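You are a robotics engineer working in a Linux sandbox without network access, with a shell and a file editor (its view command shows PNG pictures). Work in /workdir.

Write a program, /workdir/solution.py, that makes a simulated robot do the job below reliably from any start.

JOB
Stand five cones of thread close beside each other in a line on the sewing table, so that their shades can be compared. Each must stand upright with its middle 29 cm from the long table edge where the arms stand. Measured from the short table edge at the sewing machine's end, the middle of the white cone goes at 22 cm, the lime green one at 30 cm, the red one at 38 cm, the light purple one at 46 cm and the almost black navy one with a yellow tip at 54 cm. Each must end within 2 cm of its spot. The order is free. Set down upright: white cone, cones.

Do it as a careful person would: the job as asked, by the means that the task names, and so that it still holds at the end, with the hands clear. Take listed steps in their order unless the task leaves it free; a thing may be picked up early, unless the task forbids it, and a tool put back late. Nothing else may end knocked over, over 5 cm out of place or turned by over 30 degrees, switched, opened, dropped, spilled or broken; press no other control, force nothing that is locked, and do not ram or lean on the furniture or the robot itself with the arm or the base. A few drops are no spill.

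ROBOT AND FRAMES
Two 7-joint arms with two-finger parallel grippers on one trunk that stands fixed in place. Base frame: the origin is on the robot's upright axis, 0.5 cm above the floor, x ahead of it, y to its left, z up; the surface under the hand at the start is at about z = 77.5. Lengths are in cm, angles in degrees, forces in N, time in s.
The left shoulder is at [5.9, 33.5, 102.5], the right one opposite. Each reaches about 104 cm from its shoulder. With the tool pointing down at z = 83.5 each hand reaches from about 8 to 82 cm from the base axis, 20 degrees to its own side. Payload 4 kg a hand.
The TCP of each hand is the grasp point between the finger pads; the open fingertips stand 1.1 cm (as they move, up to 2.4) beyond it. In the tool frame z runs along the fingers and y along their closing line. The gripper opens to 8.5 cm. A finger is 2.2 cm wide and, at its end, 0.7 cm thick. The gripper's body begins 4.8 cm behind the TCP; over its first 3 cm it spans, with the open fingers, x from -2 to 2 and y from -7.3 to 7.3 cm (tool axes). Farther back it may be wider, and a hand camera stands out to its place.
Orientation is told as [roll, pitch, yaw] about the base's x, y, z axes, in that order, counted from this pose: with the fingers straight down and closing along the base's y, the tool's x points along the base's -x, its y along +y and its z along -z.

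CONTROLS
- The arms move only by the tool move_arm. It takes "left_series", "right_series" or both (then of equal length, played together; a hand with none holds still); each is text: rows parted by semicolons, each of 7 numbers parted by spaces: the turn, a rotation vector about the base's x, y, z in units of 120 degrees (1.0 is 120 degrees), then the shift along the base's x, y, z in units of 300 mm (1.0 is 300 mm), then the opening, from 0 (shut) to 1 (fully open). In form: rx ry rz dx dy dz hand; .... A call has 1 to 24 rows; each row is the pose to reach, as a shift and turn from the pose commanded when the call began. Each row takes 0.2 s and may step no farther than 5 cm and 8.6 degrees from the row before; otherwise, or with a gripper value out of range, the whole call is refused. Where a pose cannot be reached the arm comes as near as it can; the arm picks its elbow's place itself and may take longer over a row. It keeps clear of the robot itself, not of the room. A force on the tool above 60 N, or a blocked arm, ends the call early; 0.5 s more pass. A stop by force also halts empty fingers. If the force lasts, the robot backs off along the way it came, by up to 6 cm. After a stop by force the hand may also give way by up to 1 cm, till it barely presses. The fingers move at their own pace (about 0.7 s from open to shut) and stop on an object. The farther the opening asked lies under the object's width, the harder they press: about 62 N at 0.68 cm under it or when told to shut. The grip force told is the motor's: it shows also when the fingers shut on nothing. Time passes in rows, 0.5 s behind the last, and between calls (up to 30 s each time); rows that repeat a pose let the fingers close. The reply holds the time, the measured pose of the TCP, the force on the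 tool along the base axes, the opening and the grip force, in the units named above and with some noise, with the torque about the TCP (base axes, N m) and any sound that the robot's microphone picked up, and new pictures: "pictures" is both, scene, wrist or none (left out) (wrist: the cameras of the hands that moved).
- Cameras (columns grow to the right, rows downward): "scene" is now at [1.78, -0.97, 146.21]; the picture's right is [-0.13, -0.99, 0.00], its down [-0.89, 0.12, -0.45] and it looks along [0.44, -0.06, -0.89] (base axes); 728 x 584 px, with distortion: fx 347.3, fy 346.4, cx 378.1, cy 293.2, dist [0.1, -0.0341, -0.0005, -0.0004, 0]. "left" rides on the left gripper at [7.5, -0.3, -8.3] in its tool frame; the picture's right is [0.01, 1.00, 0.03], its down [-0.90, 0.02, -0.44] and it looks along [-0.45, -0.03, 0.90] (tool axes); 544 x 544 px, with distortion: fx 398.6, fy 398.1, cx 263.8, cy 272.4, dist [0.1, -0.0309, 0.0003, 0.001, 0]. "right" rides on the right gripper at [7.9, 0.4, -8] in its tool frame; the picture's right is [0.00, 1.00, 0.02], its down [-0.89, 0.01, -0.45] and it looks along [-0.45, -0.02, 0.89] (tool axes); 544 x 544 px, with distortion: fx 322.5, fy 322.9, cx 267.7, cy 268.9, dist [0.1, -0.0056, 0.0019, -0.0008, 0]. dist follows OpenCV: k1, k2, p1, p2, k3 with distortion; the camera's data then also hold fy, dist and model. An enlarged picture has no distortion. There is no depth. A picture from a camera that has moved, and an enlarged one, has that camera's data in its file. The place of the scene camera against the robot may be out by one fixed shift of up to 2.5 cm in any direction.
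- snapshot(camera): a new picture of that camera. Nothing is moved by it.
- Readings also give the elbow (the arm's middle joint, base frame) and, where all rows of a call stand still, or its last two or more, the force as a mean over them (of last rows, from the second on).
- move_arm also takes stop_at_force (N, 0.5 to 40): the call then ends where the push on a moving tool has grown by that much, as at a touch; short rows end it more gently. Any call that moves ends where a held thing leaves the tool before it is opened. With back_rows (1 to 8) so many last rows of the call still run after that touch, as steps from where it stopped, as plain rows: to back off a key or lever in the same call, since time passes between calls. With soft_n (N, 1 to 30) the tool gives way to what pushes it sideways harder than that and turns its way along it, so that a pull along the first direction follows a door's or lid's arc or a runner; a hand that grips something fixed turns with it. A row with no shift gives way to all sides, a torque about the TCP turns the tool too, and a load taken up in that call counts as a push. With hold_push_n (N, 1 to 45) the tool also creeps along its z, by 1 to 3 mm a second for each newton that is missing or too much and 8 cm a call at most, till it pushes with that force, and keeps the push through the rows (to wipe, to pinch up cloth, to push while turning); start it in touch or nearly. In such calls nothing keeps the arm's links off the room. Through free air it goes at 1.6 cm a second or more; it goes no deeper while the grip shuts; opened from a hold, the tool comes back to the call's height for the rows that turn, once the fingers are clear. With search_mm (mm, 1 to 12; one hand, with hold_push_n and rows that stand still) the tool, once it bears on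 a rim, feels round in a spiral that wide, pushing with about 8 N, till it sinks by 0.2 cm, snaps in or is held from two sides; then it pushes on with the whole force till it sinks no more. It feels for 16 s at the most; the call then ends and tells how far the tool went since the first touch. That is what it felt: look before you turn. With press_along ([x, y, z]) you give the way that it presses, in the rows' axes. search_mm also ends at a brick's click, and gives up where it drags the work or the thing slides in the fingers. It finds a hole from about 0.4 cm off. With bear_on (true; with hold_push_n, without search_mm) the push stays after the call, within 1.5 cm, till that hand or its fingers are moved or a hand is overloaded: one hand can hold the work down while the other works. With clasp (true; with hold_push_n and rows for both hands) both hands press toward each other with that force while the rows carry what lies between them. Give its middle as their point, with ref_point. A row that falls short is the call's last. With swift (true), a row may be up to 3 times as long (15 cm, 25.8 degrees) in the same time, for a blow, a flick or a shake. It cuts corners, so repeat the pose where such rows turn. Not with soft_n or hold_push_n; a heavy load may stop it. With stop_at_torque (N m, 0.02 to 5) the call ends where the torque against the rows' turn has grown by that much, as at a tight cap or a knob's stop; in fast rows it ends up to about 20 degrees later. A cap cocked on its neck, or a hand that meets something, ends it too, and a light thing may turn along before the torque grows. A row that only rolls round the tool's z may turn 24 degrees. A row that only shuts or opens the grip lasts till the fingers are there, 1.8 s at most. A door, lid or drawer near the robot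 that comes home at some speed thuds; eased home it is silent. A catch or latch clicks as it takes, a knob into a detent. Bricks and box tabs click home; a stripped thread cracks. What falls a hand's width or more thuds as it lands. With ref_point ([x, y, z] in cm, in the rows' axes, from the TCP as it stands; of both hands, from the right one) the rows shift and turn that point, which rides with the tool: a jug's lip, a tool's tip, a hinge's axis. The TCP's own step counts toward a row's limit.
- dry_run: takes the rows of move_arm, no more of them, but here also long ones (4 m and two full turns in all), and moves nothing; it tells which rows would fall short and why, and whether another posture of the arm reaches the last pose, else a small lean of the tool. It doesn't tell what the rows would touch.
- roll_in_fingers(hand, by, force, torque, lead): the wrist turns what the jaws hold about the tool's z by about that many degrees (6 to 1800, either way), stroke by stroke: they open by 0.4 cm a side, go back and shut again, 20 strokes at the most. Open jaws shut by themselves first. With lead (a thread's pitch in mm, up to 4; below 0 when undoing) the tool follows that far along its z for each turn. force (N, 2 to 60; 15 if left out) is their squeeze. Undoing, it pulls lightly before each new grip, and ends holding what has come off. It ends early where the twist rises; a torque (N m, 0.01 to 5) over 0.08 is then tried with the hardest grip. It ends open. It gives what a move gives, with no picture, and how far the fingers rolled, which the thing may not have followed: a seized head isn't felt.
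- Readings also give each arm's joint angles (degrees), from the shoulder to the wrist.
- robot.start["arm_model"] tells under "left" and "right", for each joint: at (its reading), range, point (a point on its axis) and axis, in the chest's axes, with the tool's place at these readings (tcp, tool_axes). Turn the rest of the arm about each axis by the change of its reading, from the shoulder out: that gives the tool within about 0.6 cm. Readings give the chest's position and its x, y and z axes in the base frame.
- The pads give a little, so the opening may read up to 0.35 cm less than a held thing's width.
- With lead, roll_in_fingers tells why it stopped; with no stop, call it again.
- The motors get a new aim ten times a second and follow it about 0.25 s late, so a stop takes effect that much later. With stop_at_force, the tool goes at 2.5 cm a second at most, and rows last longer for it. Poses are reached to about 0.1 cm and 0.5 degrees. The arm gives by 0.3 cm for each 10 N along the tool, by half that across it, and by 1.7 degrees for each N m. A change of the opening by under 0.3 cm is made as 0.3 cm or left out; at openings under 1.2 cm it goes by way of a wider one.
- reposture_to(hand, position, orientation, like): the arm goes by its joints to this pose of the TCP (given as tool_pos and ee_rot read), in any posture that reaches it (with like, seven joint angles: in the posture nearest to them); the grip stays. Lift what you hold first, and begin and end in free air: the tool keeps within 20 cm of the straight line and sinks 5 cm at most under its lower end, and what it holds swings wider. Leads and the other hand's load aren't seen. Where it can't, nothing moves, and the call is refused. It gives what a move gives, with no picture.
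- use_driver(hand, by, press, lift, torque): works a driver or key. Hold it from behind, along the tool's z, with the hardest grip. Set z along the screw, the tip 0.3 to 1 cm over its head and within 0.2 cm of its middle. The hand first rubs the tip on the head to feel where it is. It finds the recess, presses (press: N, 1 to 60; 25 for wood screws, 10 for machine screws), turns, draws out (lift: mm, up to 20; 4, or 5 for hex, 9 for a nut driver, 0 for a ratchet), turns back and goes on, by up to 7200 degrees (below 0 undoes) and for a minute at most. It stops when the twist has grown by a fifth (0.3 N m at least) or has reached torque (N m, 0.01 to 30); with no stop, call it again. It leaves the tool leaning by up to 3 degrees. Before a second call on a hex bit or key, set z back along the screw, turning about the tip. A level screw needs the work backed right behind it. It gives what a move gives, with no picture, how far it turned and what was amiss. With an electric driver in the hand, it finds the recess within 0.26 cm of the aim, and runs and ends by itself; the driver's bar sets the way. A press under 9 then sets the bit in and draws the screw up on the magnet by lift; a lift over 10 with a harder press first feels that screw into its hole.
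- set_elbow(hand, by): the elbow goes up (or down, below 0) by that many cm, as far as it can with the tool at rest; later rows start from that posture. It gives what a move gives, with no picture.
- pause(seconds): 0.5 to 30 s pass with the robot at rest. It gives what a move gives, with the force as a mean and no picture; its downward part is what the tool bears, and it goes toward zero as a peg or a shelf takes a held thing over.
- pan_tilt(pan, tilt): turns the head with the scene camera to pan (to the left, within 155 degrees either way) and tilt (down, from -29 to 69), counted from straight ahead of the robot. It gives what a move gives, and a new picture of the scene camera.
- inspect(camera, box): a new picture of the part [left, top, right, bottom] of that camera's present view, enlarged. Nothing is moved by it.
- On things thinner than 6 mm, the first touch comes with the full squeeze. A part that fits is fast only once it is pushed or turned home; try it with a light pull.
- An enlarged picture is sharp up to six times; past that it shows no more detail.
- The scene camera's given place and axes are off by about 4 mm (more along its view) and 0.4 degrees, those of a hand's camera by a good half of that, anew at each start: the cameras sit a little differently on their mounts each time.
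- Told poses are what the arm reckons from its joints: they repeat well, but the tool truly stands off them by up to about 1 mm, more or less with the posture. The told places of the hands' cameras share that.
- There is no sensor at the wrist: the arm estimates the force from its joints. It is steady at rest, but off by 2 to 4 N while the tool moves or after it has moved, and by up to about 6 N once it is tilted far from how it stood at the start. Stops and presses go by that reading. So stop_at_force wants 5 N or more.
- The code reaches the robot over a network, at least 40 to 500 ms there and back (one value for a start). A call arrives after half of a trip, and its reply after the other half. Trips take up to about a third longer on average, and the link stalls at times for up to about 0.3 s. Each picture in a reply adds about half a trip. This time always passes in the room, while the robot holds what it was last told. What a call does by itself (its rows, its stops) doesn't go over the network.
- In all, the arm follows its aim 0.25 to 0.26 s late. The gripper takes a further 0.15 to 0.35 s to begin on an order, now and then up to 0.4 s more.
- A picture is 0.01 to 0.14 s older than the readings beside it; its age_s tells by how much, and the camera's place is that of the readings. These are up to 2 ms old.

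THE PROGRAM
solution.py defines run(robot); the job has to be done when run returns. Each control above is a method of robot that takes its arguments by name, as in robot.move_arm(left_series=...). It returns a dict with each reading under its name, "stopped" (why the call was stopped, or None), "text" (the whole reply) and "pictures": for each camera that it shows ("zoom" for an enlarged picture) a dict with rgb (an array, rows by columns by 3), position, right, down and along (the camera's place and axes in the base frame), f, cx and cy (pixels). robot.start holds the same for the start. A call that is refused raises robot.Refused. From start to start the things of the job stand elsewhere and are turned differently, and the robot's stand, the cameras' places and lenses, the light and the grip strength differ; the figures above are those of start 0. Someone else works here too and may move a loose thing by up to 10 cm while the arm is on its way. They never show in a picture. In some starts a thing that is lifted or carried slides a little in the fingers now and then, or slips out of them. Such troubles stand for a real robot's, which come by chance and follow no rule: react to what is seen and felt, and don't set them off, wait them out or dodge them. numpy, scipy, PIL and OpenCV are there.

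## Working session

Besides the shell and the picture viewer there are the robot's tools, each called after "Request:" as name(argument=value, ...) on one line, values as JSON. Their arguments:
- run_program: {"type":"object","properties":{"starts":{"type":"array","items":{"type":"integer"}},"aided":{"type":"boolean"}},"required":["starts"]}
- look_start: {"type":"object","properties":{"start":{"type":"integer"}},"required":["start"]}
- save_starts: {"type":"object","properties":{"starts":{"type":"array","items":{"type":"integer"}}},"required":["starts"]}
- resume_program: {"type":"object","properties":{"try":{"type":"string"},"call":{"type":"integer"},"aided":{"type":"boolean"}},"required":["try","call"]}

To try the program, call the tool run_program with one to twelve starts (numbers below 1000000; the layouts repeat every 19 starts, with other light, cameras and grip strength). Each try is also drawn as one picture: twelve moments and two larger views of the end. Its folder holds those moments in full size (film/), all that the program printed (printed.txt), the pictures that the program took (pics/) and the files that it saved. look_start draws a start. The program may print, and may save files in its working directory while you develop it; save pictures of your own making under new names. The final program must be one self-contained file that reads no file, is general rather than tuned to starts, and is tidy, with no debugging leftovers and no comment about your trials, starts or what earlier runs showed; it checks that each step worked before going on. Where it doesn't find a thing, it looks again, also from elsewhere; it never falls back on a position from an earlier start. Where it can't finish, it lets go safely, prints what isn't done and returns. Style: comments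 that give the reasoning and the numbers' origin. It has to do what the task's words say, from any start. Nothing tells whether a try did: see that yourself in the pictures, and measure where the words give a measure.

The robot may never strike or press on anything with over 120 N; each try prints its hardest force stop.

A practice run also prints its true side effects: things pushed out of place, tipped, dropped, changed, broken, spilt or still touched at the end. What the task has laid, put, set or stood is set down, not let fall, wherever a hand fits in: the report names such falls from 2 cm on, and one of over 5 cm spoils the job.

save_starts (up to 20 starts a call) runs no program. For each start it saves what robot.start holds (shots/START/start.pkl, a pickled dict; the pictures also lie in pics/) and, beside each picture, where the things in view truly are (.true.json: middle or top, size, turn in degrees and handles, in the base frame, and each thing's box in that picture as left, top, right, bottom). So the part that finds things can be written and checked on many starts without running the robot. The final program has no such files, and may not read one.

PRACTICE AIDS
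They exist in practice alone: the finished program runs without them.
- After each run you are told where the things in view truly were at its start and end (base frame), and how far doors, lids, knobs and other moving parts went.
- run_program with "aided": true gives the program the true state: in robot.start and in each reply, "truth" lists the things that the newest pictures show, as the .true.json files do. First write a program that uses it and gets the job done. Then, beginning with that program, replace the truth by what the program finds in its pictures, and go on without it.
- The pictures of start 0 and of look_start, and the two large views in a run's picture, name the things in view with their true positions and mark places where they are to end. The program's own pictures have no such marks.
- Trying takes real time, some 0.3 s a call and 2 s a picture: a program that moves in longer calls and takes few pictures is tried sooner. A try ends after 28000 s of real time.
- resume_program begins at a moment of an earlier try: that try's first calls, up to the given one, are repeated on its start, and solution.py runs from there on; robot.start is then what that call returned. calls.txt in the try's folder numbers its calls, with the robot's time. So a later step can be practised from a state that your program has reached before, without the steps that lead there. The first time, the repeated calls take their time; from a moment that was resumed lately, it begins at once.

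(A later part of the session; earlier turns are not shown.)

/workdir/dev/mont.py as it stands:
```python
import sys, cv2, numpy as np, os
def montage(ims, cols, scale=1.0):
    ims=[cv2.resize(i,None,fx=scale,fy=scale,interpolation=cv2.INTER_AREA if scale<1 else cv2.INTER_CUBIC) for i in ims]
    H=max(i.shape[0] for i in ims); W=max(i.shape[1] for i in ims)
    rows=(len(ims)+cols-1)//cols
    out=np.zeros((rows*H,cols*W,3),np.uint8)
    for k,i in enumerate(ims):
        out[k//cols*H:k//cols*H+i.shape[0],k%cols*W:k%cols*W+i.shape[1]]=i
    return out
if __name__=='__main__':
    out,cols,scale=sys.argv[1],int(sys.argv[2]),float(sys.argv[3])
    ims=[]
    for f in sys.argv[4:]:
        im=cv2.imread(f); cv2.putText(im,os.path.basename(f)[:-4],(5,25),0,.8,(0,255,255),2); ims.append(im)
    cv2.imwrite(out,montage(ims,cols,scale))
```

```bash
cd /workdir && head -6 runs/003_start0/printed.txt | cut -c1-900; cd runs/003_start0/pics && python3 ../../../dev/mont.py ../../../dev/a.png 3 0.8 007_right.png 009_right.png 010_scene.png 017_zoom.png 027_right.png 028_zoom.png
```

```text
<class 'list'> [{'name': 'cone of thread', 'centre': [41.4, 22.7, 83.3], 'size': [4.3, 4.3, 11.5], 'yaw': 89.0, 'tilt': 0, 'foot_top_z': [77.5, 89.0]}, {'name': 'table behind the tape measure', 'top': [56.3, 0.3, 77.5], 'size': [36.0, 10.0], 'yaw': 89.0}, {'name': 'cone of thread', 'centre': [40.7, -3.3, 83.2], 's
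{'stopped': None, 'text': 'right hand would fall short: row 3 (row 3: joint 6, 7 at its end (1 is at the shoulder); short by 3.0 cm and 11.0 degrees; another posture of the arm reaches the last pose)', 'right hand would fall short': 'row 3 (row 3: joint 6, 7 at its end (1 is at the shoulder); short by 3.0 cm and 11.0 degrees; another posture of the arm reaches the last pose)', 'truth': [{'name': 'cone of thread', 'centre': [41.4, 22.7, 83.3], 'size': [4.3, 4.3, 11.5], 'yaw': 89.0, 'tilt': 0, 'foot_top_z': [77.5, 89.0]}, {'name': 'table behind the tape measure', 'top': [56.3, 0.3, 77.5], 'size': [36.0, 10.0], 'yaw': 89.0}, {'name': 'cone of thread', 'centre': [40.7, -3.3, 83.2], 'size': [4.3, 4.3, 11.3], 'yaw': 89.0, 'tilt': 0, 'foot_top_z': [77.5, 88.8]}, {'name': 'cone of thread', 'centre': [40.0, 9.7, 83.3], 'size': [4.3, 4.3, 11.5], 'yaw': 89.0, 'tilt': 0, 'foot_top_z': [77.5, 89.0]},
{'stopped': None, 'text': 'every row is in reach', 'every row is in reach': '', 'truth': [{'name': 'cone of thread', 'centre': [41.4, 22.7, 83.3], 'size': [4.3, 4.3, 11.5], 'yaw': 89.0, 'tilt': 0, 'foot_top_z': [77.5, 89.0]}, {'name': 'table behind the tape measure', 'top': [56.3, 0.3, 77.5], 'size': [36.0, 10.0], 'yaw': 89.0}, {'name': 'cone of thread', 'centre': [40.7, -3.3, 83.2], 'size': [4.3, 4.3, 11.3], 'yaw': 89.0, 'tilt': 0, 'foot_top_z': [77.5, 88.8]}, {'name': 'cone of thread', 'centre': [40.0, 9.7, 83.3], 'size': [4.3, 4.3, 11.5], 'yaw': 89.0, 'tilt': 0, 'foot_top_z': [77.5, 89.0]}, {'name': 'cone of thread', 'centre': [42.7, -32.0, 83.3], 'size': [4.3, 4.3, 11.5], 'yaw': -79.0, 'tilt': 0, 'foot_top_z': [77.5, 89.0]}, {'name': 'cone of thread', 'centre': [32.3, -12.9, 83.2], 'size': [4.3, 4.3, 11.3], 'yaw': 169.0, 'tilt': 0, 'foot_top_z': [77.5, 88.8]}, {'name': 'lower satin f
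{'stopped': None, 'text': 'right hand would fall short: row 3 (row 3: joint 4 at its end (1 is at the shoulder); short by 6.2 cm and 11.0 degrees; no clear posture reaches the last pose from here; it does with the tool turned by [0.0, 15.0, 0.0] degrees about the base axes)', 'right hand would fall short': 'row 3 (row 3: joint 4 at its end (1 is at the shoulder); short by 6.2 cm and 11.0 degrees; no clear posture reaches the last pose from here; it does with the tool turned by [0.0, 15.0, 0.0] degrees about the base axes)', 'truth': [{'name': 'cone of thread', 'centre': [41.4, 22.7, 83.3], 'size': [4.3, 4.3, 11.5], 'yaw': 89.0, 'tilt': 0, 'foot_top_z': [77.5, 89.0]}, {'name': 'table behind the tape measure', 'top': [56.3, 0.3, 77.5], 'size': [36.0, 10.0], 'yaw': 89.0}, {'name': 'cone of thread', 'centre': [40.7, -3.3, 83.2], 'size': [4.3, 4.3, 11.3], 'yaw': 89.0, 'tilt': 0, 'foot_top_z':
{'stopped': None, 'text': 'every row is in reach', 'every row is in reach': '', 'truth': [{'name': 'cone of thread', 'centre': [41.4, 22.7, 83.3], 'size': [4.3, 4.3, 11.5], 'yaw': 89.0, 'tilt': 0, 'foot_top_z': [77.5, 89.0]}, {'name': 'table behind the tape measure', 'top': [56.3, 0.3, 77.5], 'size': [36.0, 10.0], 'yaw': 89.0}, {'name': 'cone of thread', 'centre': [40.7, -3.3, 83.2], 'size': [4.3, 4.3, 11.3], 'yaw': 89.0, 'tilt': 0, 'foot_top_z': [77.5, 88.8]}, {'name': 'cone of thread', 'centre': [40.0, 9.7, 83.3], 'size': [4.3, 4.3, 11.5], 'yaw': 89.0, 'tilt': 0, 'foot_top_z': [77.5, 89.0]}, {'name': 'cone of thread', 'centre': [42.7, -32.0, 83.3], 'size': [4.3, 4.3, 11.5], 'yaw': -79.0, 'tilt': 0, 'foot_top_z': [77.5, 89.0]}, {'name': 'cone of thread', 'centre': [32.3, -12.9, 83.2], 'size': [4.3, 4.3, 11.3], 'yaw': 169.0, 'tilt': 0, 'foot_top_z': [77.5, 88.8]}, {'name': 'lower satin f
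right t=3.3 to [ 42.7 -32.  100. ] [0, 0, -90] -> [42.7, -32.0, 99.95] [0.0, 0.1, -90.2] gap 8.52 0.0 F [2.7, -1.0, 1.2] J [-14.8, 12.1, -19.5, 102.7, 4.3, 65.9, 83.7] None
```

View /workdir/dev/a.png

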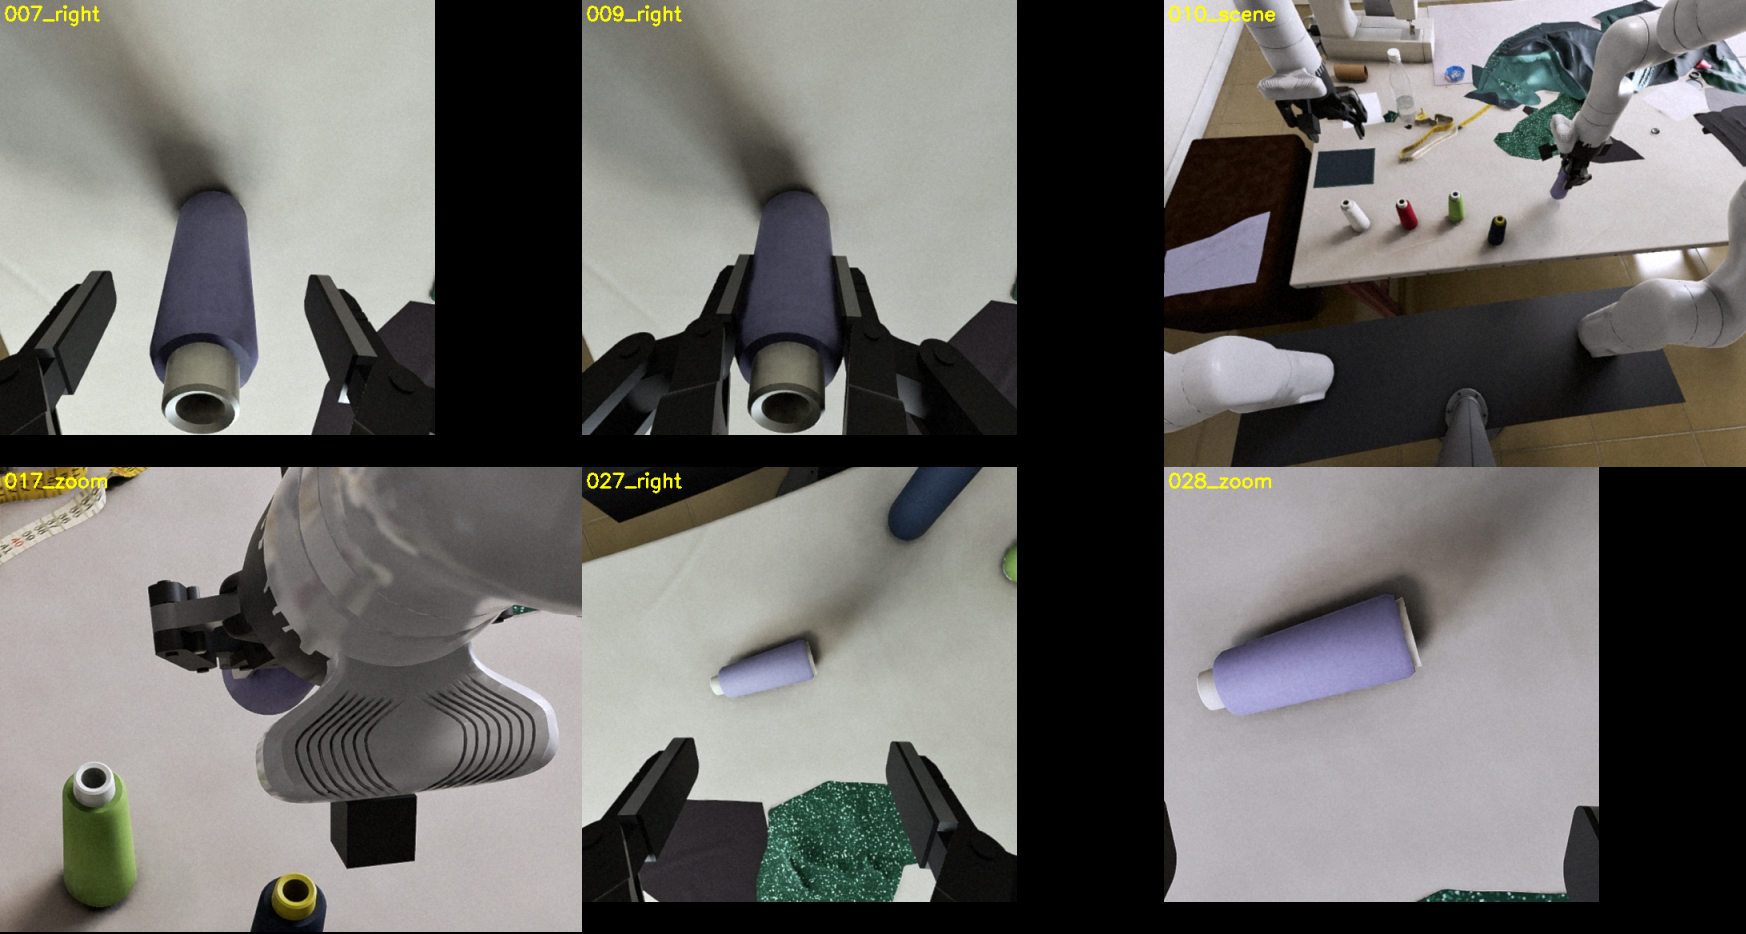

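```bash
cd /workdir && cat > dev/geo.py <<'EOF'
import numpy as np, cv2, json
def load(path):
    p=json.load(open(path[:-4]+'.json')); p['rgb']=cv2.imread(path)[:,:,::-1].copy()
    for k in ('position','right','down','along'): p[k]=np.array(p[k],float)
    return p
def proj(p,X):
    X=np.asarray(X,float); v=X-p['position']; z=v@p['along']; x=v@p['right']/z; y=v@p['down']/z
    k1,k2,p1,p2,k3=p.get('dist',[0]*5); r=x*x+y*y; g=1+r*(k1+r*(k2+r*k3))
    return np.stack([p['cx']+p['f']*(x*g+2*p1*x*y+p2*(r+2*x*x)),p['cy']+p.get('fy',p['f'])*(y*g+p1*(r+2*y*y)+2*p2*x*y)],-1)
def ortho(p,z,x0,x1,y0,y1,res):
    xs=np.arange(x1,x0,-res); ys=np.arange(y1,y0,-res)
    X,Y=np.meshgrid(xs,ys,indexing='ij'); uv=proj(p,np.stack([X,Y,np.full_like(X,z)],-1)).astype(np.float32)
    return cv2.remap(p['rgb'],uv[...,0],uv[...,1],cv2.INTER_LINEAR)
EOF
python3 - <<'EOF'
import sys; sys.path.insert(0,'dev')
from geo import *
p=load('runs/003_start0/pics/028_zoom.png'); print(p['position'])
res=.0125
im=ortho(p,79.5,37,47,-40.5,-25.5,res)[:,:,::-1].copy()
M=cv2.getRotationMatrix2D((((-25.5+32.8)/res),(47-42.2)/res),0,1)
for k in range(16): cv2.line(im,(int(k/res),0),(int(k/res),im.shape[0]),(0,255,255),1)
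for k in range(11): cv2.line(im,(0,int(k/res)),(im.shape[1],int(k/res)),(0,255,255),1)
cv2.imwrite('dev/a.png',im)
# edges: expected from goals
for f in ['001_left','002_left','003_right','004_right']:
    p=load(f'runs/002_start0/pics/{f}.png')
    o=ortho(p,77.5,15,75,-40,50,.05).astype(float).mean(2)
    out=[]
    for y in (35,25,15,5,-5,-15,-25,-35):
        c=o[:,int((50-y)/.05)-5:int((50-y)/.05)+5].mean(1); g=-np.gradient(cv2.GaussianBlur(c[:,None],(1,0),0,sigmaY=2)[:,0]); g[:int((75-30)/.05)]=0; k=g.argmax()
        if g[k]>3: out.append((y,round(75-k*.05,2)))
    print(f,'near',out); out=[]
    for x in (30,40,50,60,70):
        c=o[int((75-x)/.05)-5:int((75-x)/.05)+5].mean(0); g=np.gradient(cv2.GaussianBlur(c[:,None],(1,0),0,sigmaY=2)[:,0]); g[int((50-37)/.05):]=0;g[:int((50-42)/.05)]=0; k=g.argmax()
        if g[k]>3: out.append((x,round(50-k*.05,2)))
    print(f,'left',out)
EOF
```

```text
[ 41.88 -27.98 108.19]
001_left near [(35, np.float64(26.8)), (25, np.float64(26.5)), (15, np.float64(26.25)), (5, np.float64(21.95))]
001_left left [(30, np.float64(39.4)), (40, np.float64(39.1)), (50, np.float64(38.85)), (60, np.float64(38.5)), (70, np.float64(38.15))]
002_left near [(35, np.float64(26.85)), (25, np.float64(26.55)), (15, np.float64(26.25)), (5, np.float64(25.95))]
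002_left left [(30, np.float64(39.3)), (40, np.float64(39.05)), (50, np.float64(38.75)), (60, np.float64(38.45))]
003_right near [(15, np.float64(26.65)), (5, np.float64(26.3)), (-5, np.float64(26.0)), (-15, np.float64(25.75)), (-25, np.float64(25.55)), (-35, np.float64(25.3))]
003_right left []
004_right near [(15, np.float64(29.0)), (5, np.float64(26.25)), (-5, np.float64(26.0)), (-15, np.float64(25.75)), (-25, np.float64(25.55)), (-35, np.float64(25.3))]
004_right left []
```

View /workdir/dev/a.png

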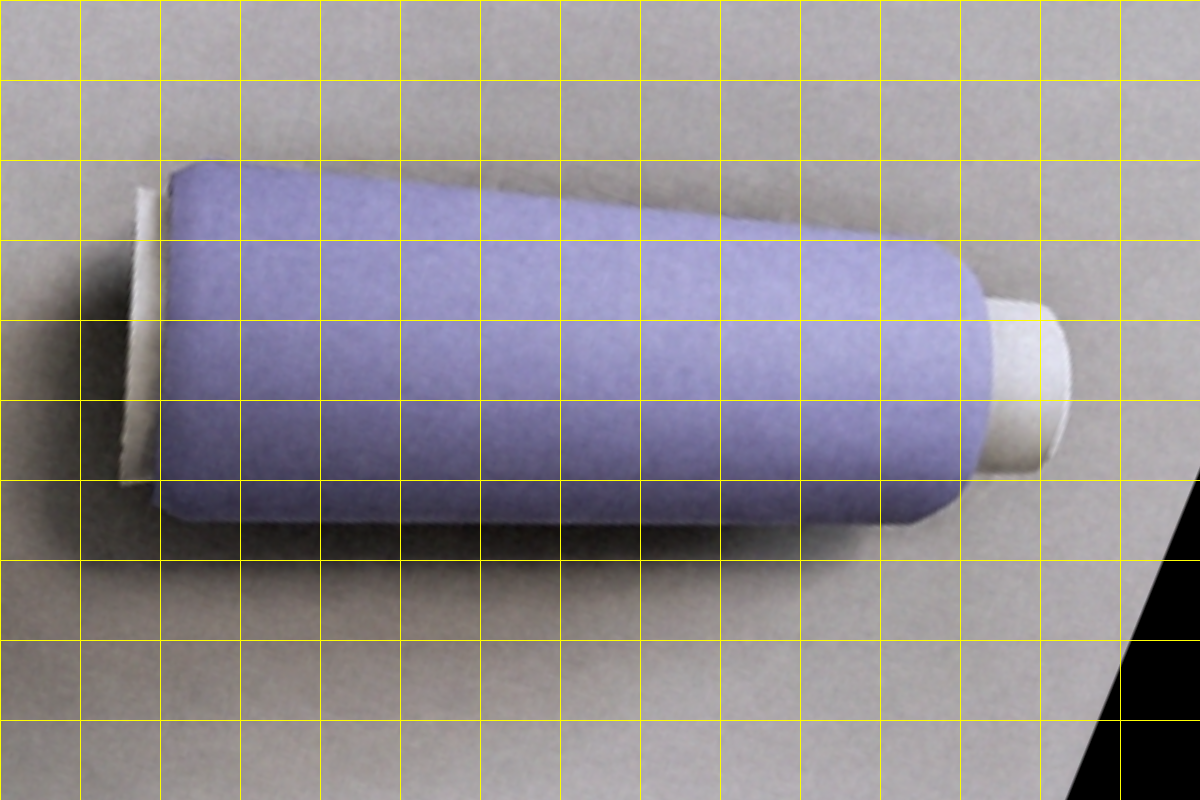

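```bash
cd /workdir && df -h . | tail -1 && cat > dev/collect.py <<'EOF'
import numpy as np, json
from scipy.spatial.transform import Rotation as Rot
LOG=[]; TXT=[]
def E(*a): return Rot.from_euler('xyz',a,degrees=True)
class Rig:
    def __init__(s,r): s.r=r; s.last=r.start; s.op={'left':1.,'right':1.}; s.note(r.start,'start')
    def note(s,L,tag):
        for c in L.get('pictures',{}) or {}:
            LOG.append(dict(cam=c,tag=tag,truth=[t for t in L['truth'] if 'cone' in t['name'] or 'table' in t['name']],
                 read={k:v for k,v in s.last.items() if k.startswith(('left_','right_','time'))}))
        if L.get('pictures'): s.truth=[t for t in L['truth'] if 'cone' in t['name']]
    def pos(s,h): return np.array(s.last[h+'_tool_pos'],float)
    def rot(s,h): return E(*s.last[h+'_ee_rot'])
    def go(s,tag,moves,step=4,**kw):
        n=1; D={}
        for h,(p,R) in moves.items():
            d=np.zeros(3) if p is None else np.array(p,float)-s.pos(h)
            rv=np.zeros(3) if R is None else (R*s.rot(h).inv()).as_rotvec(degrees=True)
            D[h]=d,rv; n=max(n,int(np.ceil(np.linalg.norm(d)/step)),int(np.ceil(np.linalg.norm(rv)/8)))
        n=min(n,24)
        a={h+'_series':'; '.join(' '.join('%.5f'%v for v in [*(rv*k/n/120),*(d*k/n/30),s.op[h]]) for k in range(1,n+1)) for h,(d,rv) in D.items()}
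        L=s.last=s.r.move_arm(**a,**kw); s.note(L,tag)
        extra=[l for l in L['text'].split('\n') if not l.startswith(('left_','right_','time','chest','head')) and 'joints allow' not in l]
        for h in moves: TXT.append(f"{L['time_s']:.1f} {tag} {h} {L[h+'_tool_pos']} {L[h+'_ee_rot']} gap {L[h+'_finger_gap']} {L[h+'_finger_force']} F {L[h+'_ft_force']} J {L[h+'_joint angles']} {extra}")
        if L.get('pictures'): TXT.append('      '+' | '.join(f"{t['centre']} {t['tilt']}" for t in s.truth))
        return L
LOOK={'left':([42,28,123],E(0,8,15)),'right':([42,-28,123],E(0,8,-15))}
def survey(s,zoom=True):
    s.go('survey',LOOK,pictures='both')
    if zoom:
        p=s.last['pictures']['scene']; P=np.array([[x,y,z] for x in(22,65) for y in(-45,40) for z in(78,89)])-p['position']
        u=p['cx']+p['f']*(P@p['right'])/(P@p['along']); v=p['cy']+p['f']*(P@p['down'])/(P@p['along'])
        s.note(s.r.inspect(camera='scene',box=[int(max(0,u.min())),int(max(0,v.min())),int(min(727,u.max())),int(min(583,v.max()))]),'survey')
def nearest(s,p): return min(s.truth,key=lambda t:np.hypot(*(np.array(t['centre'][:2])-p[:2])))
def pick(s,h,c,z0,R):
    for _ in range(3):
        s.go('hover',{h:([c[0],c[1],z0+17.5],R)},pictures='wrist')
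        t=nearest(s,c)
        if np.hypot(*(np.array(t['centre'][:2])-c[:2]))>.6:
            s.note(s.r.snapshot(camera='scene'),'moved'); print('moved?',c,[t['centre'] for t in s.truth],s.last['time_s']); 
            oth=[k for k in s.known if np.hypot(*(k[:2]-c[:2]))>.1]
            t=max(s.truth,key=lambda t:min(np.hypot(*(np.array(t['centre'][:2])-k[:2])) for k in oth)); c=np.array(t['centre']); continue
        break
    s.go('around',{h:([c[0],c[1],z0+8.0],R)},pictures='wrist',stop_at_force=8)
    s.op[h]=0; s.go('closed',{h:(None,None)})
    return c
def run(robot):
    try: work(robot)
    finally:
        json.dump(LOG,open('log.json','w')); open('steps.txt','w').write('\n'.join(TXT))
def work(robot):
    s=Rig(robot)
    s.last=robot.pan_tilt(pan=0,tilt=58); s.note(s.last,'pan')
    survey(s)
    T=[t for t in s.last['truth'] if 'table' in t['name']][0]; z0=T['top'][2]
    a=np.radians(T['yaw']-90); ex=np.array([np.cos(a),np.sin(a),0]); ey=np.array([-np.sin(a),np.cos(a),0])
    goals=[np.array(T['top'])-1.5*ex+ey*(16-8*k) for k in range(5)]
    assert len(s.truth)==5
    s.known=[np.array(t['centre']) for t in s.truth]
    for k in (2,0,1,3,4):
        h='left' if k<3 else 'right'; R=E(0,0,(25 if k<3 else -45))
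        s.known=[np.array(t['centre']) for t in s.truth]
        if s.truth[k]['tilt']>10: continue
        c=pick(s,h,s.known[k],z0,R); g=goals[k]
        L=s.go('held',{h:([c[0],c[1],z0+10.5],R)},pictures='wrist')
        path=[g] if k!=2 else [g-7*ex,g]
        if k==1: path=[g-7.5*ex-8*ey,g-7.5*ex,g]
        if k==3: path=[g-8*ex,g] if (c-g)@ex<-4 else [g]
        for w in path:
            L=s.go('carry',{h:([w[0],w[1],z0+10.5],R)},step=2,**({'pictures':'both'} if w is g else {}))
            if L['stopped']: print('stopped',k,L['stopped']); s.go('stopped',{h:(None,None)},pictures='both'); break
        if L[h+'_finger_gap']>2: s.go('down',{h:([*s.pos(h)[:2],z0+7.5],R)},stop_at_force=6,pictures='wrist')
        s.op[h]=.8; s.go('open',{h:(None,None)})
        s.go('up',{h:([*s.pos(h)[:2],z0+17.5],R)}); s.op[h]=1
        survey(s,zoom=(k==4))
    print('end',[(t['tilt'],round(float(np.hypot(*(np.array(t['centre'][:2])-g[:2]))),1)) for t,g in zip(s.truth,goals)])
    # lay two cones down, to have pictures of lying ones
    rng=np.random.default_rng(int(abs(robot.start['left_tool_pos'][0])*100))
    for k,h,sg in ((int(rng.choice([0,0,0,1])),'left',1),(int(rng.choice([2,3,4,4])),'right',-1)):
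        s.known=[np.array(t['centre']) for t in s.truth]
        if s.truth[k]['tilt']>10: continue
        R=E(0,0,sg*60); c=pick(s,h,s.known[k],z0,R)
        s.go('lift',{h:([c[0],c[1],z0+22],R)})
        w=goals[2]-ex*rng.uniform(12,17)+ey*sg*rng.uniform(10,22); th=rng.uniform(0,2*np.pi)
        ax=np.array([np.cos(th),np.sin(th),0])
        if ax[1]<-.3: ax=-ax
        R2=Rot.from_rotvec(ax*32,degrees=True)*R
        s.go('tilted',{h:([w[0],w[1],z0+16],R2)},pictures='wrist')
        s.go('lower',{h:([w[0],w[1],z0+7],R2)},stop_at_force=8)
        s.op[h]=1; s.go('open',{h:(None,None)})
        s.go('up',{h:(s.pos(h)+R2.apply([0,0,12]),R2)})
        survey(s,zoom=(h=='right'))
        c=s.truth[k]['centre']
        s.go('lying',{h:([c[0],c[1],z0+18],E(0,0,sg*rng.uniform(0,120)))},pictures='wrist')
        s.go('back',{h:LOOK[h]}); s.note(robot.snapshot(camera='scene'),'after')
EOF
cp dev/collect.py solution.py
```

```text
/dev/vda        252G  1.5G   80G   2% /
```

Request:
run_program(starts=[1,3,6], aided=true)

```text
start 1: the program ran to its end; ended at 208 s after 78 calls; force stops 0; side effects: cone tipped; cone tipped; picture: runs/004_start1/film.png
truly, at the start (base frame, cm): cone of thread middle [40.7, 28.5, 83.7], turned 93.0 degrees; table behind the tape measure top [57.4, 7.4, 78.0], turned 93.0 degrees; cone of thread middle [42.1, 2.6, 83.6], turned 93.0 degrees; cone of thread middle [40.4, 15.5, 83.7], turned 93.0 degrees; cone of thread middle [49.1, -12.7, 83.7], turned -71.0 degrees; cone of thread middle [33.7, -6.5, 83.6], turned 161.0 degrees; lower satin facing middle [61.0, 35.5, 78.0], its own corners [[68.4, 27.4, 78.0], [67.4, 44.4, 78.0], [53.6, 43.6, 78.0], [54.5, 26.7, 78.0]], 100% lying open; upper satin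 facing middle [61.0, 35.7, 78.1], its own corners [[67.8, 27.9, 78.1], [66.9, 44.1, 78.1], [54.1, 43.4, 78.1], [55.0, 27.3, 78.1]], 100% lying open; lid middle [81.6, 17.4, 97.8], turned 93.0 degrees
truly, at the end (base frame, cm): cone of thread middle [41.8, 28.7, 79.9], turned 176.0 degrees; table behind the tape measure top [57.4, 7.4, 78.0], turned 93.0 degrees; cone of thread middle [55.4, 15.3, 83.6], turned 93.0 degrees; cone of thread middle [40.2, -11.6, 79.9], turned 176.0 degrees; cone of thread middle [56.2, -0.5, 83.7], turned -71.0 degrees; cone of thread middle [56.8, -8.7, 83.6], turned 160.0 degrees
end [(0, 0.1), (0, 0.1), (0, 0.1), (0, 0.2), (0, 0.1)]

start 3: the program ran to its end; ended at 203 s after 78 calls; force stops 0; side effects: cone tipped; cone tipped; cone of thread was let fall 4 cm into its place; picture: runs/004_start3/film.png
truly, at the start (base frame, cm): cone of thread middle [45.4, 22.1, 83.7], turned 86.0 degrees; table behind the tape measure top [59.4, -0.9, 78.0], turned 86.0 degrees; cone of thread middle [43.7, -3.9, 83.6], turned 86.0 degrees; cone of thread middle [43.6, 9.2, 83.7], turned 86.0 degrees; cone of thread middle [52.0, -27.2, 83.7], turned -122.0 degrees; cone of thread middle [38.2, -17.3, 83.6], turned 124.0 degrees; lower satin facing middle [66.5, 26.5, 78.0], its own corners [[72.8, 17.6, 78.0], [73.9, 34.6, 78.0], [60.0, 35.5, 78.0], [58.9, 18.6, 78.0]], 100% lying open; upper satin facing middle [66.4, 26.7, 78.1], its own corners [[72.3, 18.2, 78.1], [73.3, 34.4, 78.1], [60.6, 35.2, 78.1], [59.5, 19.1, 78.1]], 100% lying open; lid middle [84.7, 6.1, 97.8], turned 86.0 degrees; water bottle middle [84.7, 6.1, 88.1], turned 86.0 degrees; dark trimming middle [80.2, 6.4, 78.0], its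 own corners [[80.8, 5.2, 78.1], [80.4, 7.9, 78.0], [79.2, 6.9, 78.0], [79.1, 5.7, 78.1]], 100% lying open; glitter trimming middle [85.6, 11.7, 78.1], its own corners [[86.5, 8.9, 78.0], [88.8, 12.7, 78.0], [83.2, 13.9, 78.0], [82.9, 11.0, 78.0]], 100% lying open; tape measure middle [78.5, -6.8, 78.5], its own corners [[96.4, -33.1, 78.3], [86.3, 1.4, 78.0], [86.1, 1.5, 79.9], [95.2, -34.5, 78.1]], 79% lying open
truly, at the end (base frame, cm): cone of thread middle [46.8, 18.2, 79.9], turned 106.0 degrees; table behind the tape measure top [59.4, -0.9, 78.0], turned 86.0 degrees; cone of thread middle [58.5, 7.2, 83.6], turned 86.0 degrees; cone of thread middle [42.5, -11.6, 79.9], turned 163.0 degrees; cone of thread middle [57.3, -8.7, 83.7], turned -122.0 degrees; cone of thread middle [56.8, -16.8, 83.6], turned 124.0 degrees
end [(0, 0.1), (0, 0.0), (0, 0.1), (0, 0.1), (0, 0.0)]

start 6: the program ran to its end; ended at 166 s after 77 calls; force stops 0; side effects: cone tipped; picture: runs/004_start6/film.png
truly, at the start (base frame, cm): cone of thread middle [46.4, 20.4, 83.0], turned 83.0 degrees; table behind the tape measure top [59.2, -3.3, 77.2], turned 83.0 degrees; cone of thread middle [43.4, -5.5, 82.9], turned 83.0 degrees; cone of thread middle [43.9, 7.6, 83.0], turned 83.0 degrees; cone of thread middle [52.3, -28.0, 83.0], turned -152.0 degrees; cone of thread middle [41.3, -23.9, 82.9], turned 157.0 degrees; upper satin facing middle [67.6, 23.9, 77.3], its own corners [[73.0, 15.1, 77.3], [74.8, 31.2, 77.3], [62.2, 32.7, 77.3], [60.3, 16.7, 77.3]], 100% lying open; lower satin facing middle [67.6, 23.7, 77.3], its own corners [[73.5, 14.5, 77.3], [75.4, 31.4, 77.3], [61.6, 33.0, 77.3], [59.7, 16.2, 77.3]], 100% lying open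; glitter sleeve piece middle [72.8, -45.8, 77.4], its own corners [[83.3, -73.6, 77.5], [84.2, -51.3, 77.3], [61.0, -26.7, 77.3], [58.0, -41.9, 77.5]], 100% lying open; black crepe offcut middle [59.7, -53.0, 77.3], its own corners [[70.4, -53.7, 77.3], [68.4, -47.3, 77.3], [56.8, -42.2, 77.3], [50.2, -65.1, 77.3]], 100% lying open; glitter edged snippet middle [78.6, -38.4, 77.3], its own corners [[78.6, -41.4, 77.3], [81.3, -37.7, 77.3], [76.1, -37.3, 77.3], [76.8, -40.5, 77.3]], 100% lying open; tape measure middle [78.0, -10.1, 77.8], its own corners [[94.5, -37.3, 77.6], [86.2, -2.3, 77.3], [86.0, -2.2, 79.2], [93.2, -38.7, 77.4]], 79% lying open; lid middle [84.8, 2.4, 97.1], turned 83.0 degrees; water bottle middle [84.8, 2.4, 87.4], turned 83.0 degrees; dark trimming middle [80.3, 2.9, 77.3], its own corners [[80.9, 1.7, 77.3], [80.6, 4.5, 77.3], [79.4, 3.5, 77.3], [79.2, 2.3, 77.3]], 100% lying open
truly, at the end (base frame, cm): cone of thread middle [40.1, 15.6, 83.0], turned -110.0 degrees; table behind the tape measure top [59.2, -3.3, 77.2], turned 83.0 degrees; cone of thread middle [58.7, 4.7, 82.9], turned 82.0 degrees; cone of thread middle [42.7, -23.6, 79.2], turned -4.0 degrees; cone of thread middle [56.7, -11.0, 83.0], turned -152.0 degrees; cone of thread middle [55.8, -19.0, 82.9], turned 157.0 degrees
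end [(0, 0.1), (0, 0.1), (0, 0.0), (0, 0.1), (0, 0.0)]
```

```bash
cd /workdir; for s in 1 3 6; do echo == $s; grep -E "held|down|closed" runs/004_start$s/steps.txt | awk '{printf "%s %s z%s gap %s %s | ", $1,$2,$6,$11,$12}'; echo; grep -vE "\[\]$|^   |the force on the tool changed" runs/004_start$s/steps.txt | cut -c1-400; done; grep survey runs/004_start1/steps.txt | head -4; cd runs/004_start3; python3 - <<'EOF'
import json,glob
L=json.load(open('log.json')); F=sorted(glob.glob('pics/*.png'))
print(len(L),len(F)); 
for c in ('left','right','scene','zoom'): print(c,[(f[5:8],l['tag']) for f,l in zip([f for f in F if c in f],[l for l in L if l['cam']==c])][:4], len([f for f in F if c in f]), len([l for l in L if l['cam']==c]))
print([f[5:] for f in F[-22:]])
EOF
```

```text
== 1
15.2 closed z86.07] gap 3.8 52.5 | 16.4 held z88.46] gap 3.8 52.7 | 23.4 down z86.08] gap 3.8 52.8 | 41.6 closed z86.06] gap 3.8 52.2 | 42.8 held z88.51] gap 3.8 52.5 | 48.2 down z86.07] gap 3.8 52.0 | 65.3 closed z86.12] gap 3.75 52.4 | 66.4 held z88.47] gap 3.75 52.6 | 75.5 down z86.11] gap 3.75 53.4 | 94.8 closed z85.99] gap 3.85 51.9 | 96.0 held z88.37] gap 3.85 52.7 | 102.8 down z86.01] gap 3.85 52.9 | 119.9 closed z86.05] gap 3.8 52.8 | 121.0 held z88.52] gap 3.8 53.2 | 127.3 down z86.11] gap 3.8 52.9 | 145.3 closed z86.03] gap 3.85 52.5 | 181.7 closed z85.87] gap 3.85 52.6 | 
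== 3
15.4 closed z86.02] gap 3.83 97.6 | 16.6 held z88.55] gap 3.83 97.3 | 23.9 down z86.02] gap 3.83 97.3 | 41.6 closed z86.08] gap 3.83 92.8 | 42.8 held z88.55] gap 3.83 92.6 | 48.5 down z86.08] gap 3.83 93.1 | 66.6 closed z86.08] gap 3.8 98.0 | 67.7 held z88.49] gap 3.8 97.6 | 76.1 down z86.09] gap 3.8 97.6 | 93.6 closed z86.09] gap 3.72 91.6 | 94.7 held z88.38] gap 3.72 91.9 | 102.5 down z86.09] gap 3.72 92.1 | 120.0 closed z86.06] gap 3.76 97.3 | 121.1 held z88.51] gap 3.76 97.5 | 127.2 down z86.06] gap 3.76 98.0 | 145.2 closed z86.01] gap 3.8 97.6 | 179.4 closed z85.98] gap 3.8 97.7 | 
== 6
12.1 closed z85.25] gap 3.84 20.3 | 12.9 held z87.68] gap 3.84 20.9 | 18.4 down z85.25] gap 3.84 21.0 | 34.5 closed z85.21] gap 3.84 20.4 | 35.3 held z87.67] gap 3.84 20.8 | 39.7 down z85.2] gap 3.84 20.7 | 56.0 closed z85.23] gap 3.84 20.8 | 56.8 held z87.63] gap 3.84 20.7 | 63.2 down z85.5] gap 3.79 21.1 | 78.4 closed z85.24] gap 3.77 20.8 | 79.2 held z87.73] gap 3.77 20.5 | 83.7 down z85.23] gap 3.77 21.0 | 98.1 closed z85.2] gap 3.79 20.5 | 98.9 held z87.71] gap 3.79 20.3 | 103.4 down z85.17] gap 3.79 20.4 | 118.3 closed z85.2] gap 3.79 20.8 | 121.4 tilted z93.17] gap 0.0 16.9 | 147.6 closed z85.2] gap 3.79 21.0 | 
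121.4 tilted left [43.85, 16.0, 93.17] [30.0, 11.0, 62.8] gap 0.0 16.9 F [-2.2, 1.0, 1.8] J [6.0, 46.9, -27.7, 71.1, 8.4, 96.1, 87.6] ['heard: thud', 'stopped in row 5 (left hand): the held thing left the tool; the commanded pose is now the measured one']
4.3 survey left [41.99, 27.97, 123.04] [0.1, 8.1, 15.2] gap 8.53 0.1 F [0.2, 1.6, -1.2] J [-13.1, 17.0, -30.2, 54.9, 4.9, 117.1, 150.2] []
4.3 survey right [41.99, -28.03, 123.01] [0.0, 8.1, -15.2] gap 8.53 0.1 F [-0.2, -2.3, -0.8] J [-4.7, 15.6, -15.8, 55.3, 0.8, 116.9, 154.3] []
30.5 survey left [42.13, 28.03, 122.89] [0.5, 8.0, 15.0] gap 8.53 0.1 F [-0.3, 0.1, 0.0] J [-14.9, 17.9, -34.2, 54.7, 6.7, 117.3, 149.1] []
30.5 survey right [42.01, -28.0, 123.02] [0.0, 8.0, -15.1] gap 8.53 0.0 F [0.4, -0.9, 0.4] J [-4.6, 15.6, -15.8, 55.3, 0.8, 116.9, 154.3] []
71 71
left [('000', 'start'), ('002', 'survey'), ('004', 'hover'), ('005', 'around')] 28 28
right [('000', 'start'), ('002', 'survey'), ('016', 'survey'), ('027', 'survey')] 23 23
scene [('000', 'start'), ('001', 'pan'), ('002', 'survey'), ('011', 'carry')] 17 17
zoom [('003', 'survey'), ('065', 'survey'), ('091', 'survey')] 3 3
['061_right.png', '064_left.png', '064_right.png', '064_scene.png', '065_zoom.png', '066_left.png', '067_left.png', '071_left.png', '076_left.png', '076_right.png', '076_scene.png', '077_left.png', '079_scene.png', '080_right.png', '081_right.png', '085_right.png', '090_left.png', '090_right.png', '090_scene.png', '091_zoom.png', '092_right.png', '094_scene.png']
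```

```bash
cd /workdir && python3 dev/mont.py dev/a.png 3 0.8 runs/004_start3/pics/{002_left,002_right,003_zoom,090_left,090_right,091_zoom}.png runs/004_start6/pics/{002_left,004_left,005_left}.png
```

```text
(no output)
```

View /workdir/dev/a.png

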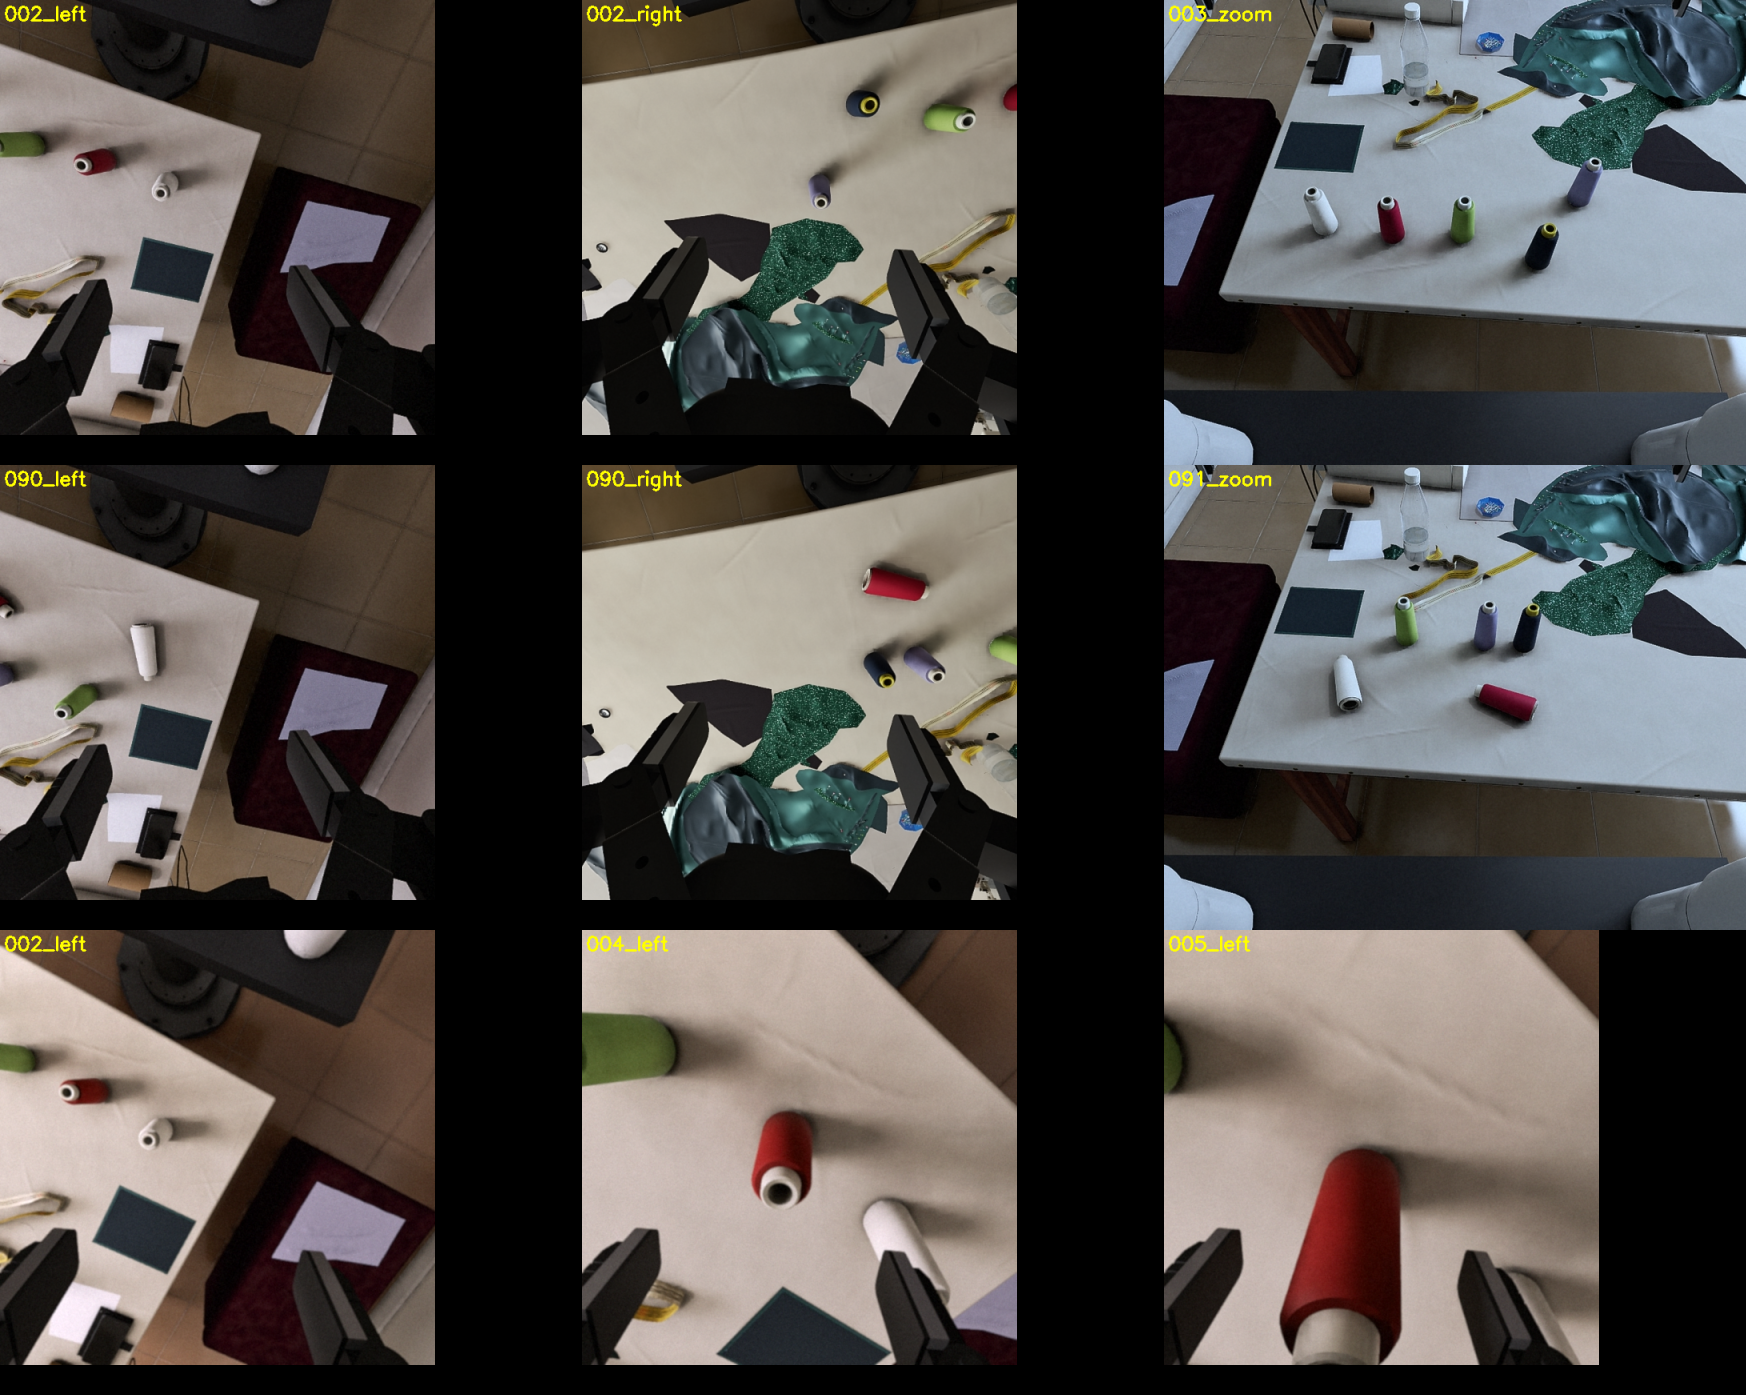

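```bash
cd /workdir && sed -i "s/^LOOK=.*/LOOK={'left':([42,21,121],E(0,5,5)),'right':([42,-21,121],E(0,5,-5))}/" dev/collect.py && python3 - <<'EOF'
s=open('dev/collect.py').read()
s=s.replace("""        c=pick(s,h,s.known[k],z0,R); g=goals[k]
""","""        o='right' if h=='left' else 'left'; s.go('aside',{o:([42,36 if o=='left' else -36,118],None)})
        c=pick(s,h,s.known[k],z0,R); g=goals[k]
""")
s=s.replace("""        R=E(0,0,sg*60); c=pick""","""        o='right' if h=='left' else 'left'; s.go('aside',{o:([42,36 if o=='left' else -36,118],None)})
        R=E(0,0,sg*60); c=pick""")
open('dev/collect.py','w').write(s)
EOF
cp dev/collect.py solution.py
```

```text
(no output)
```

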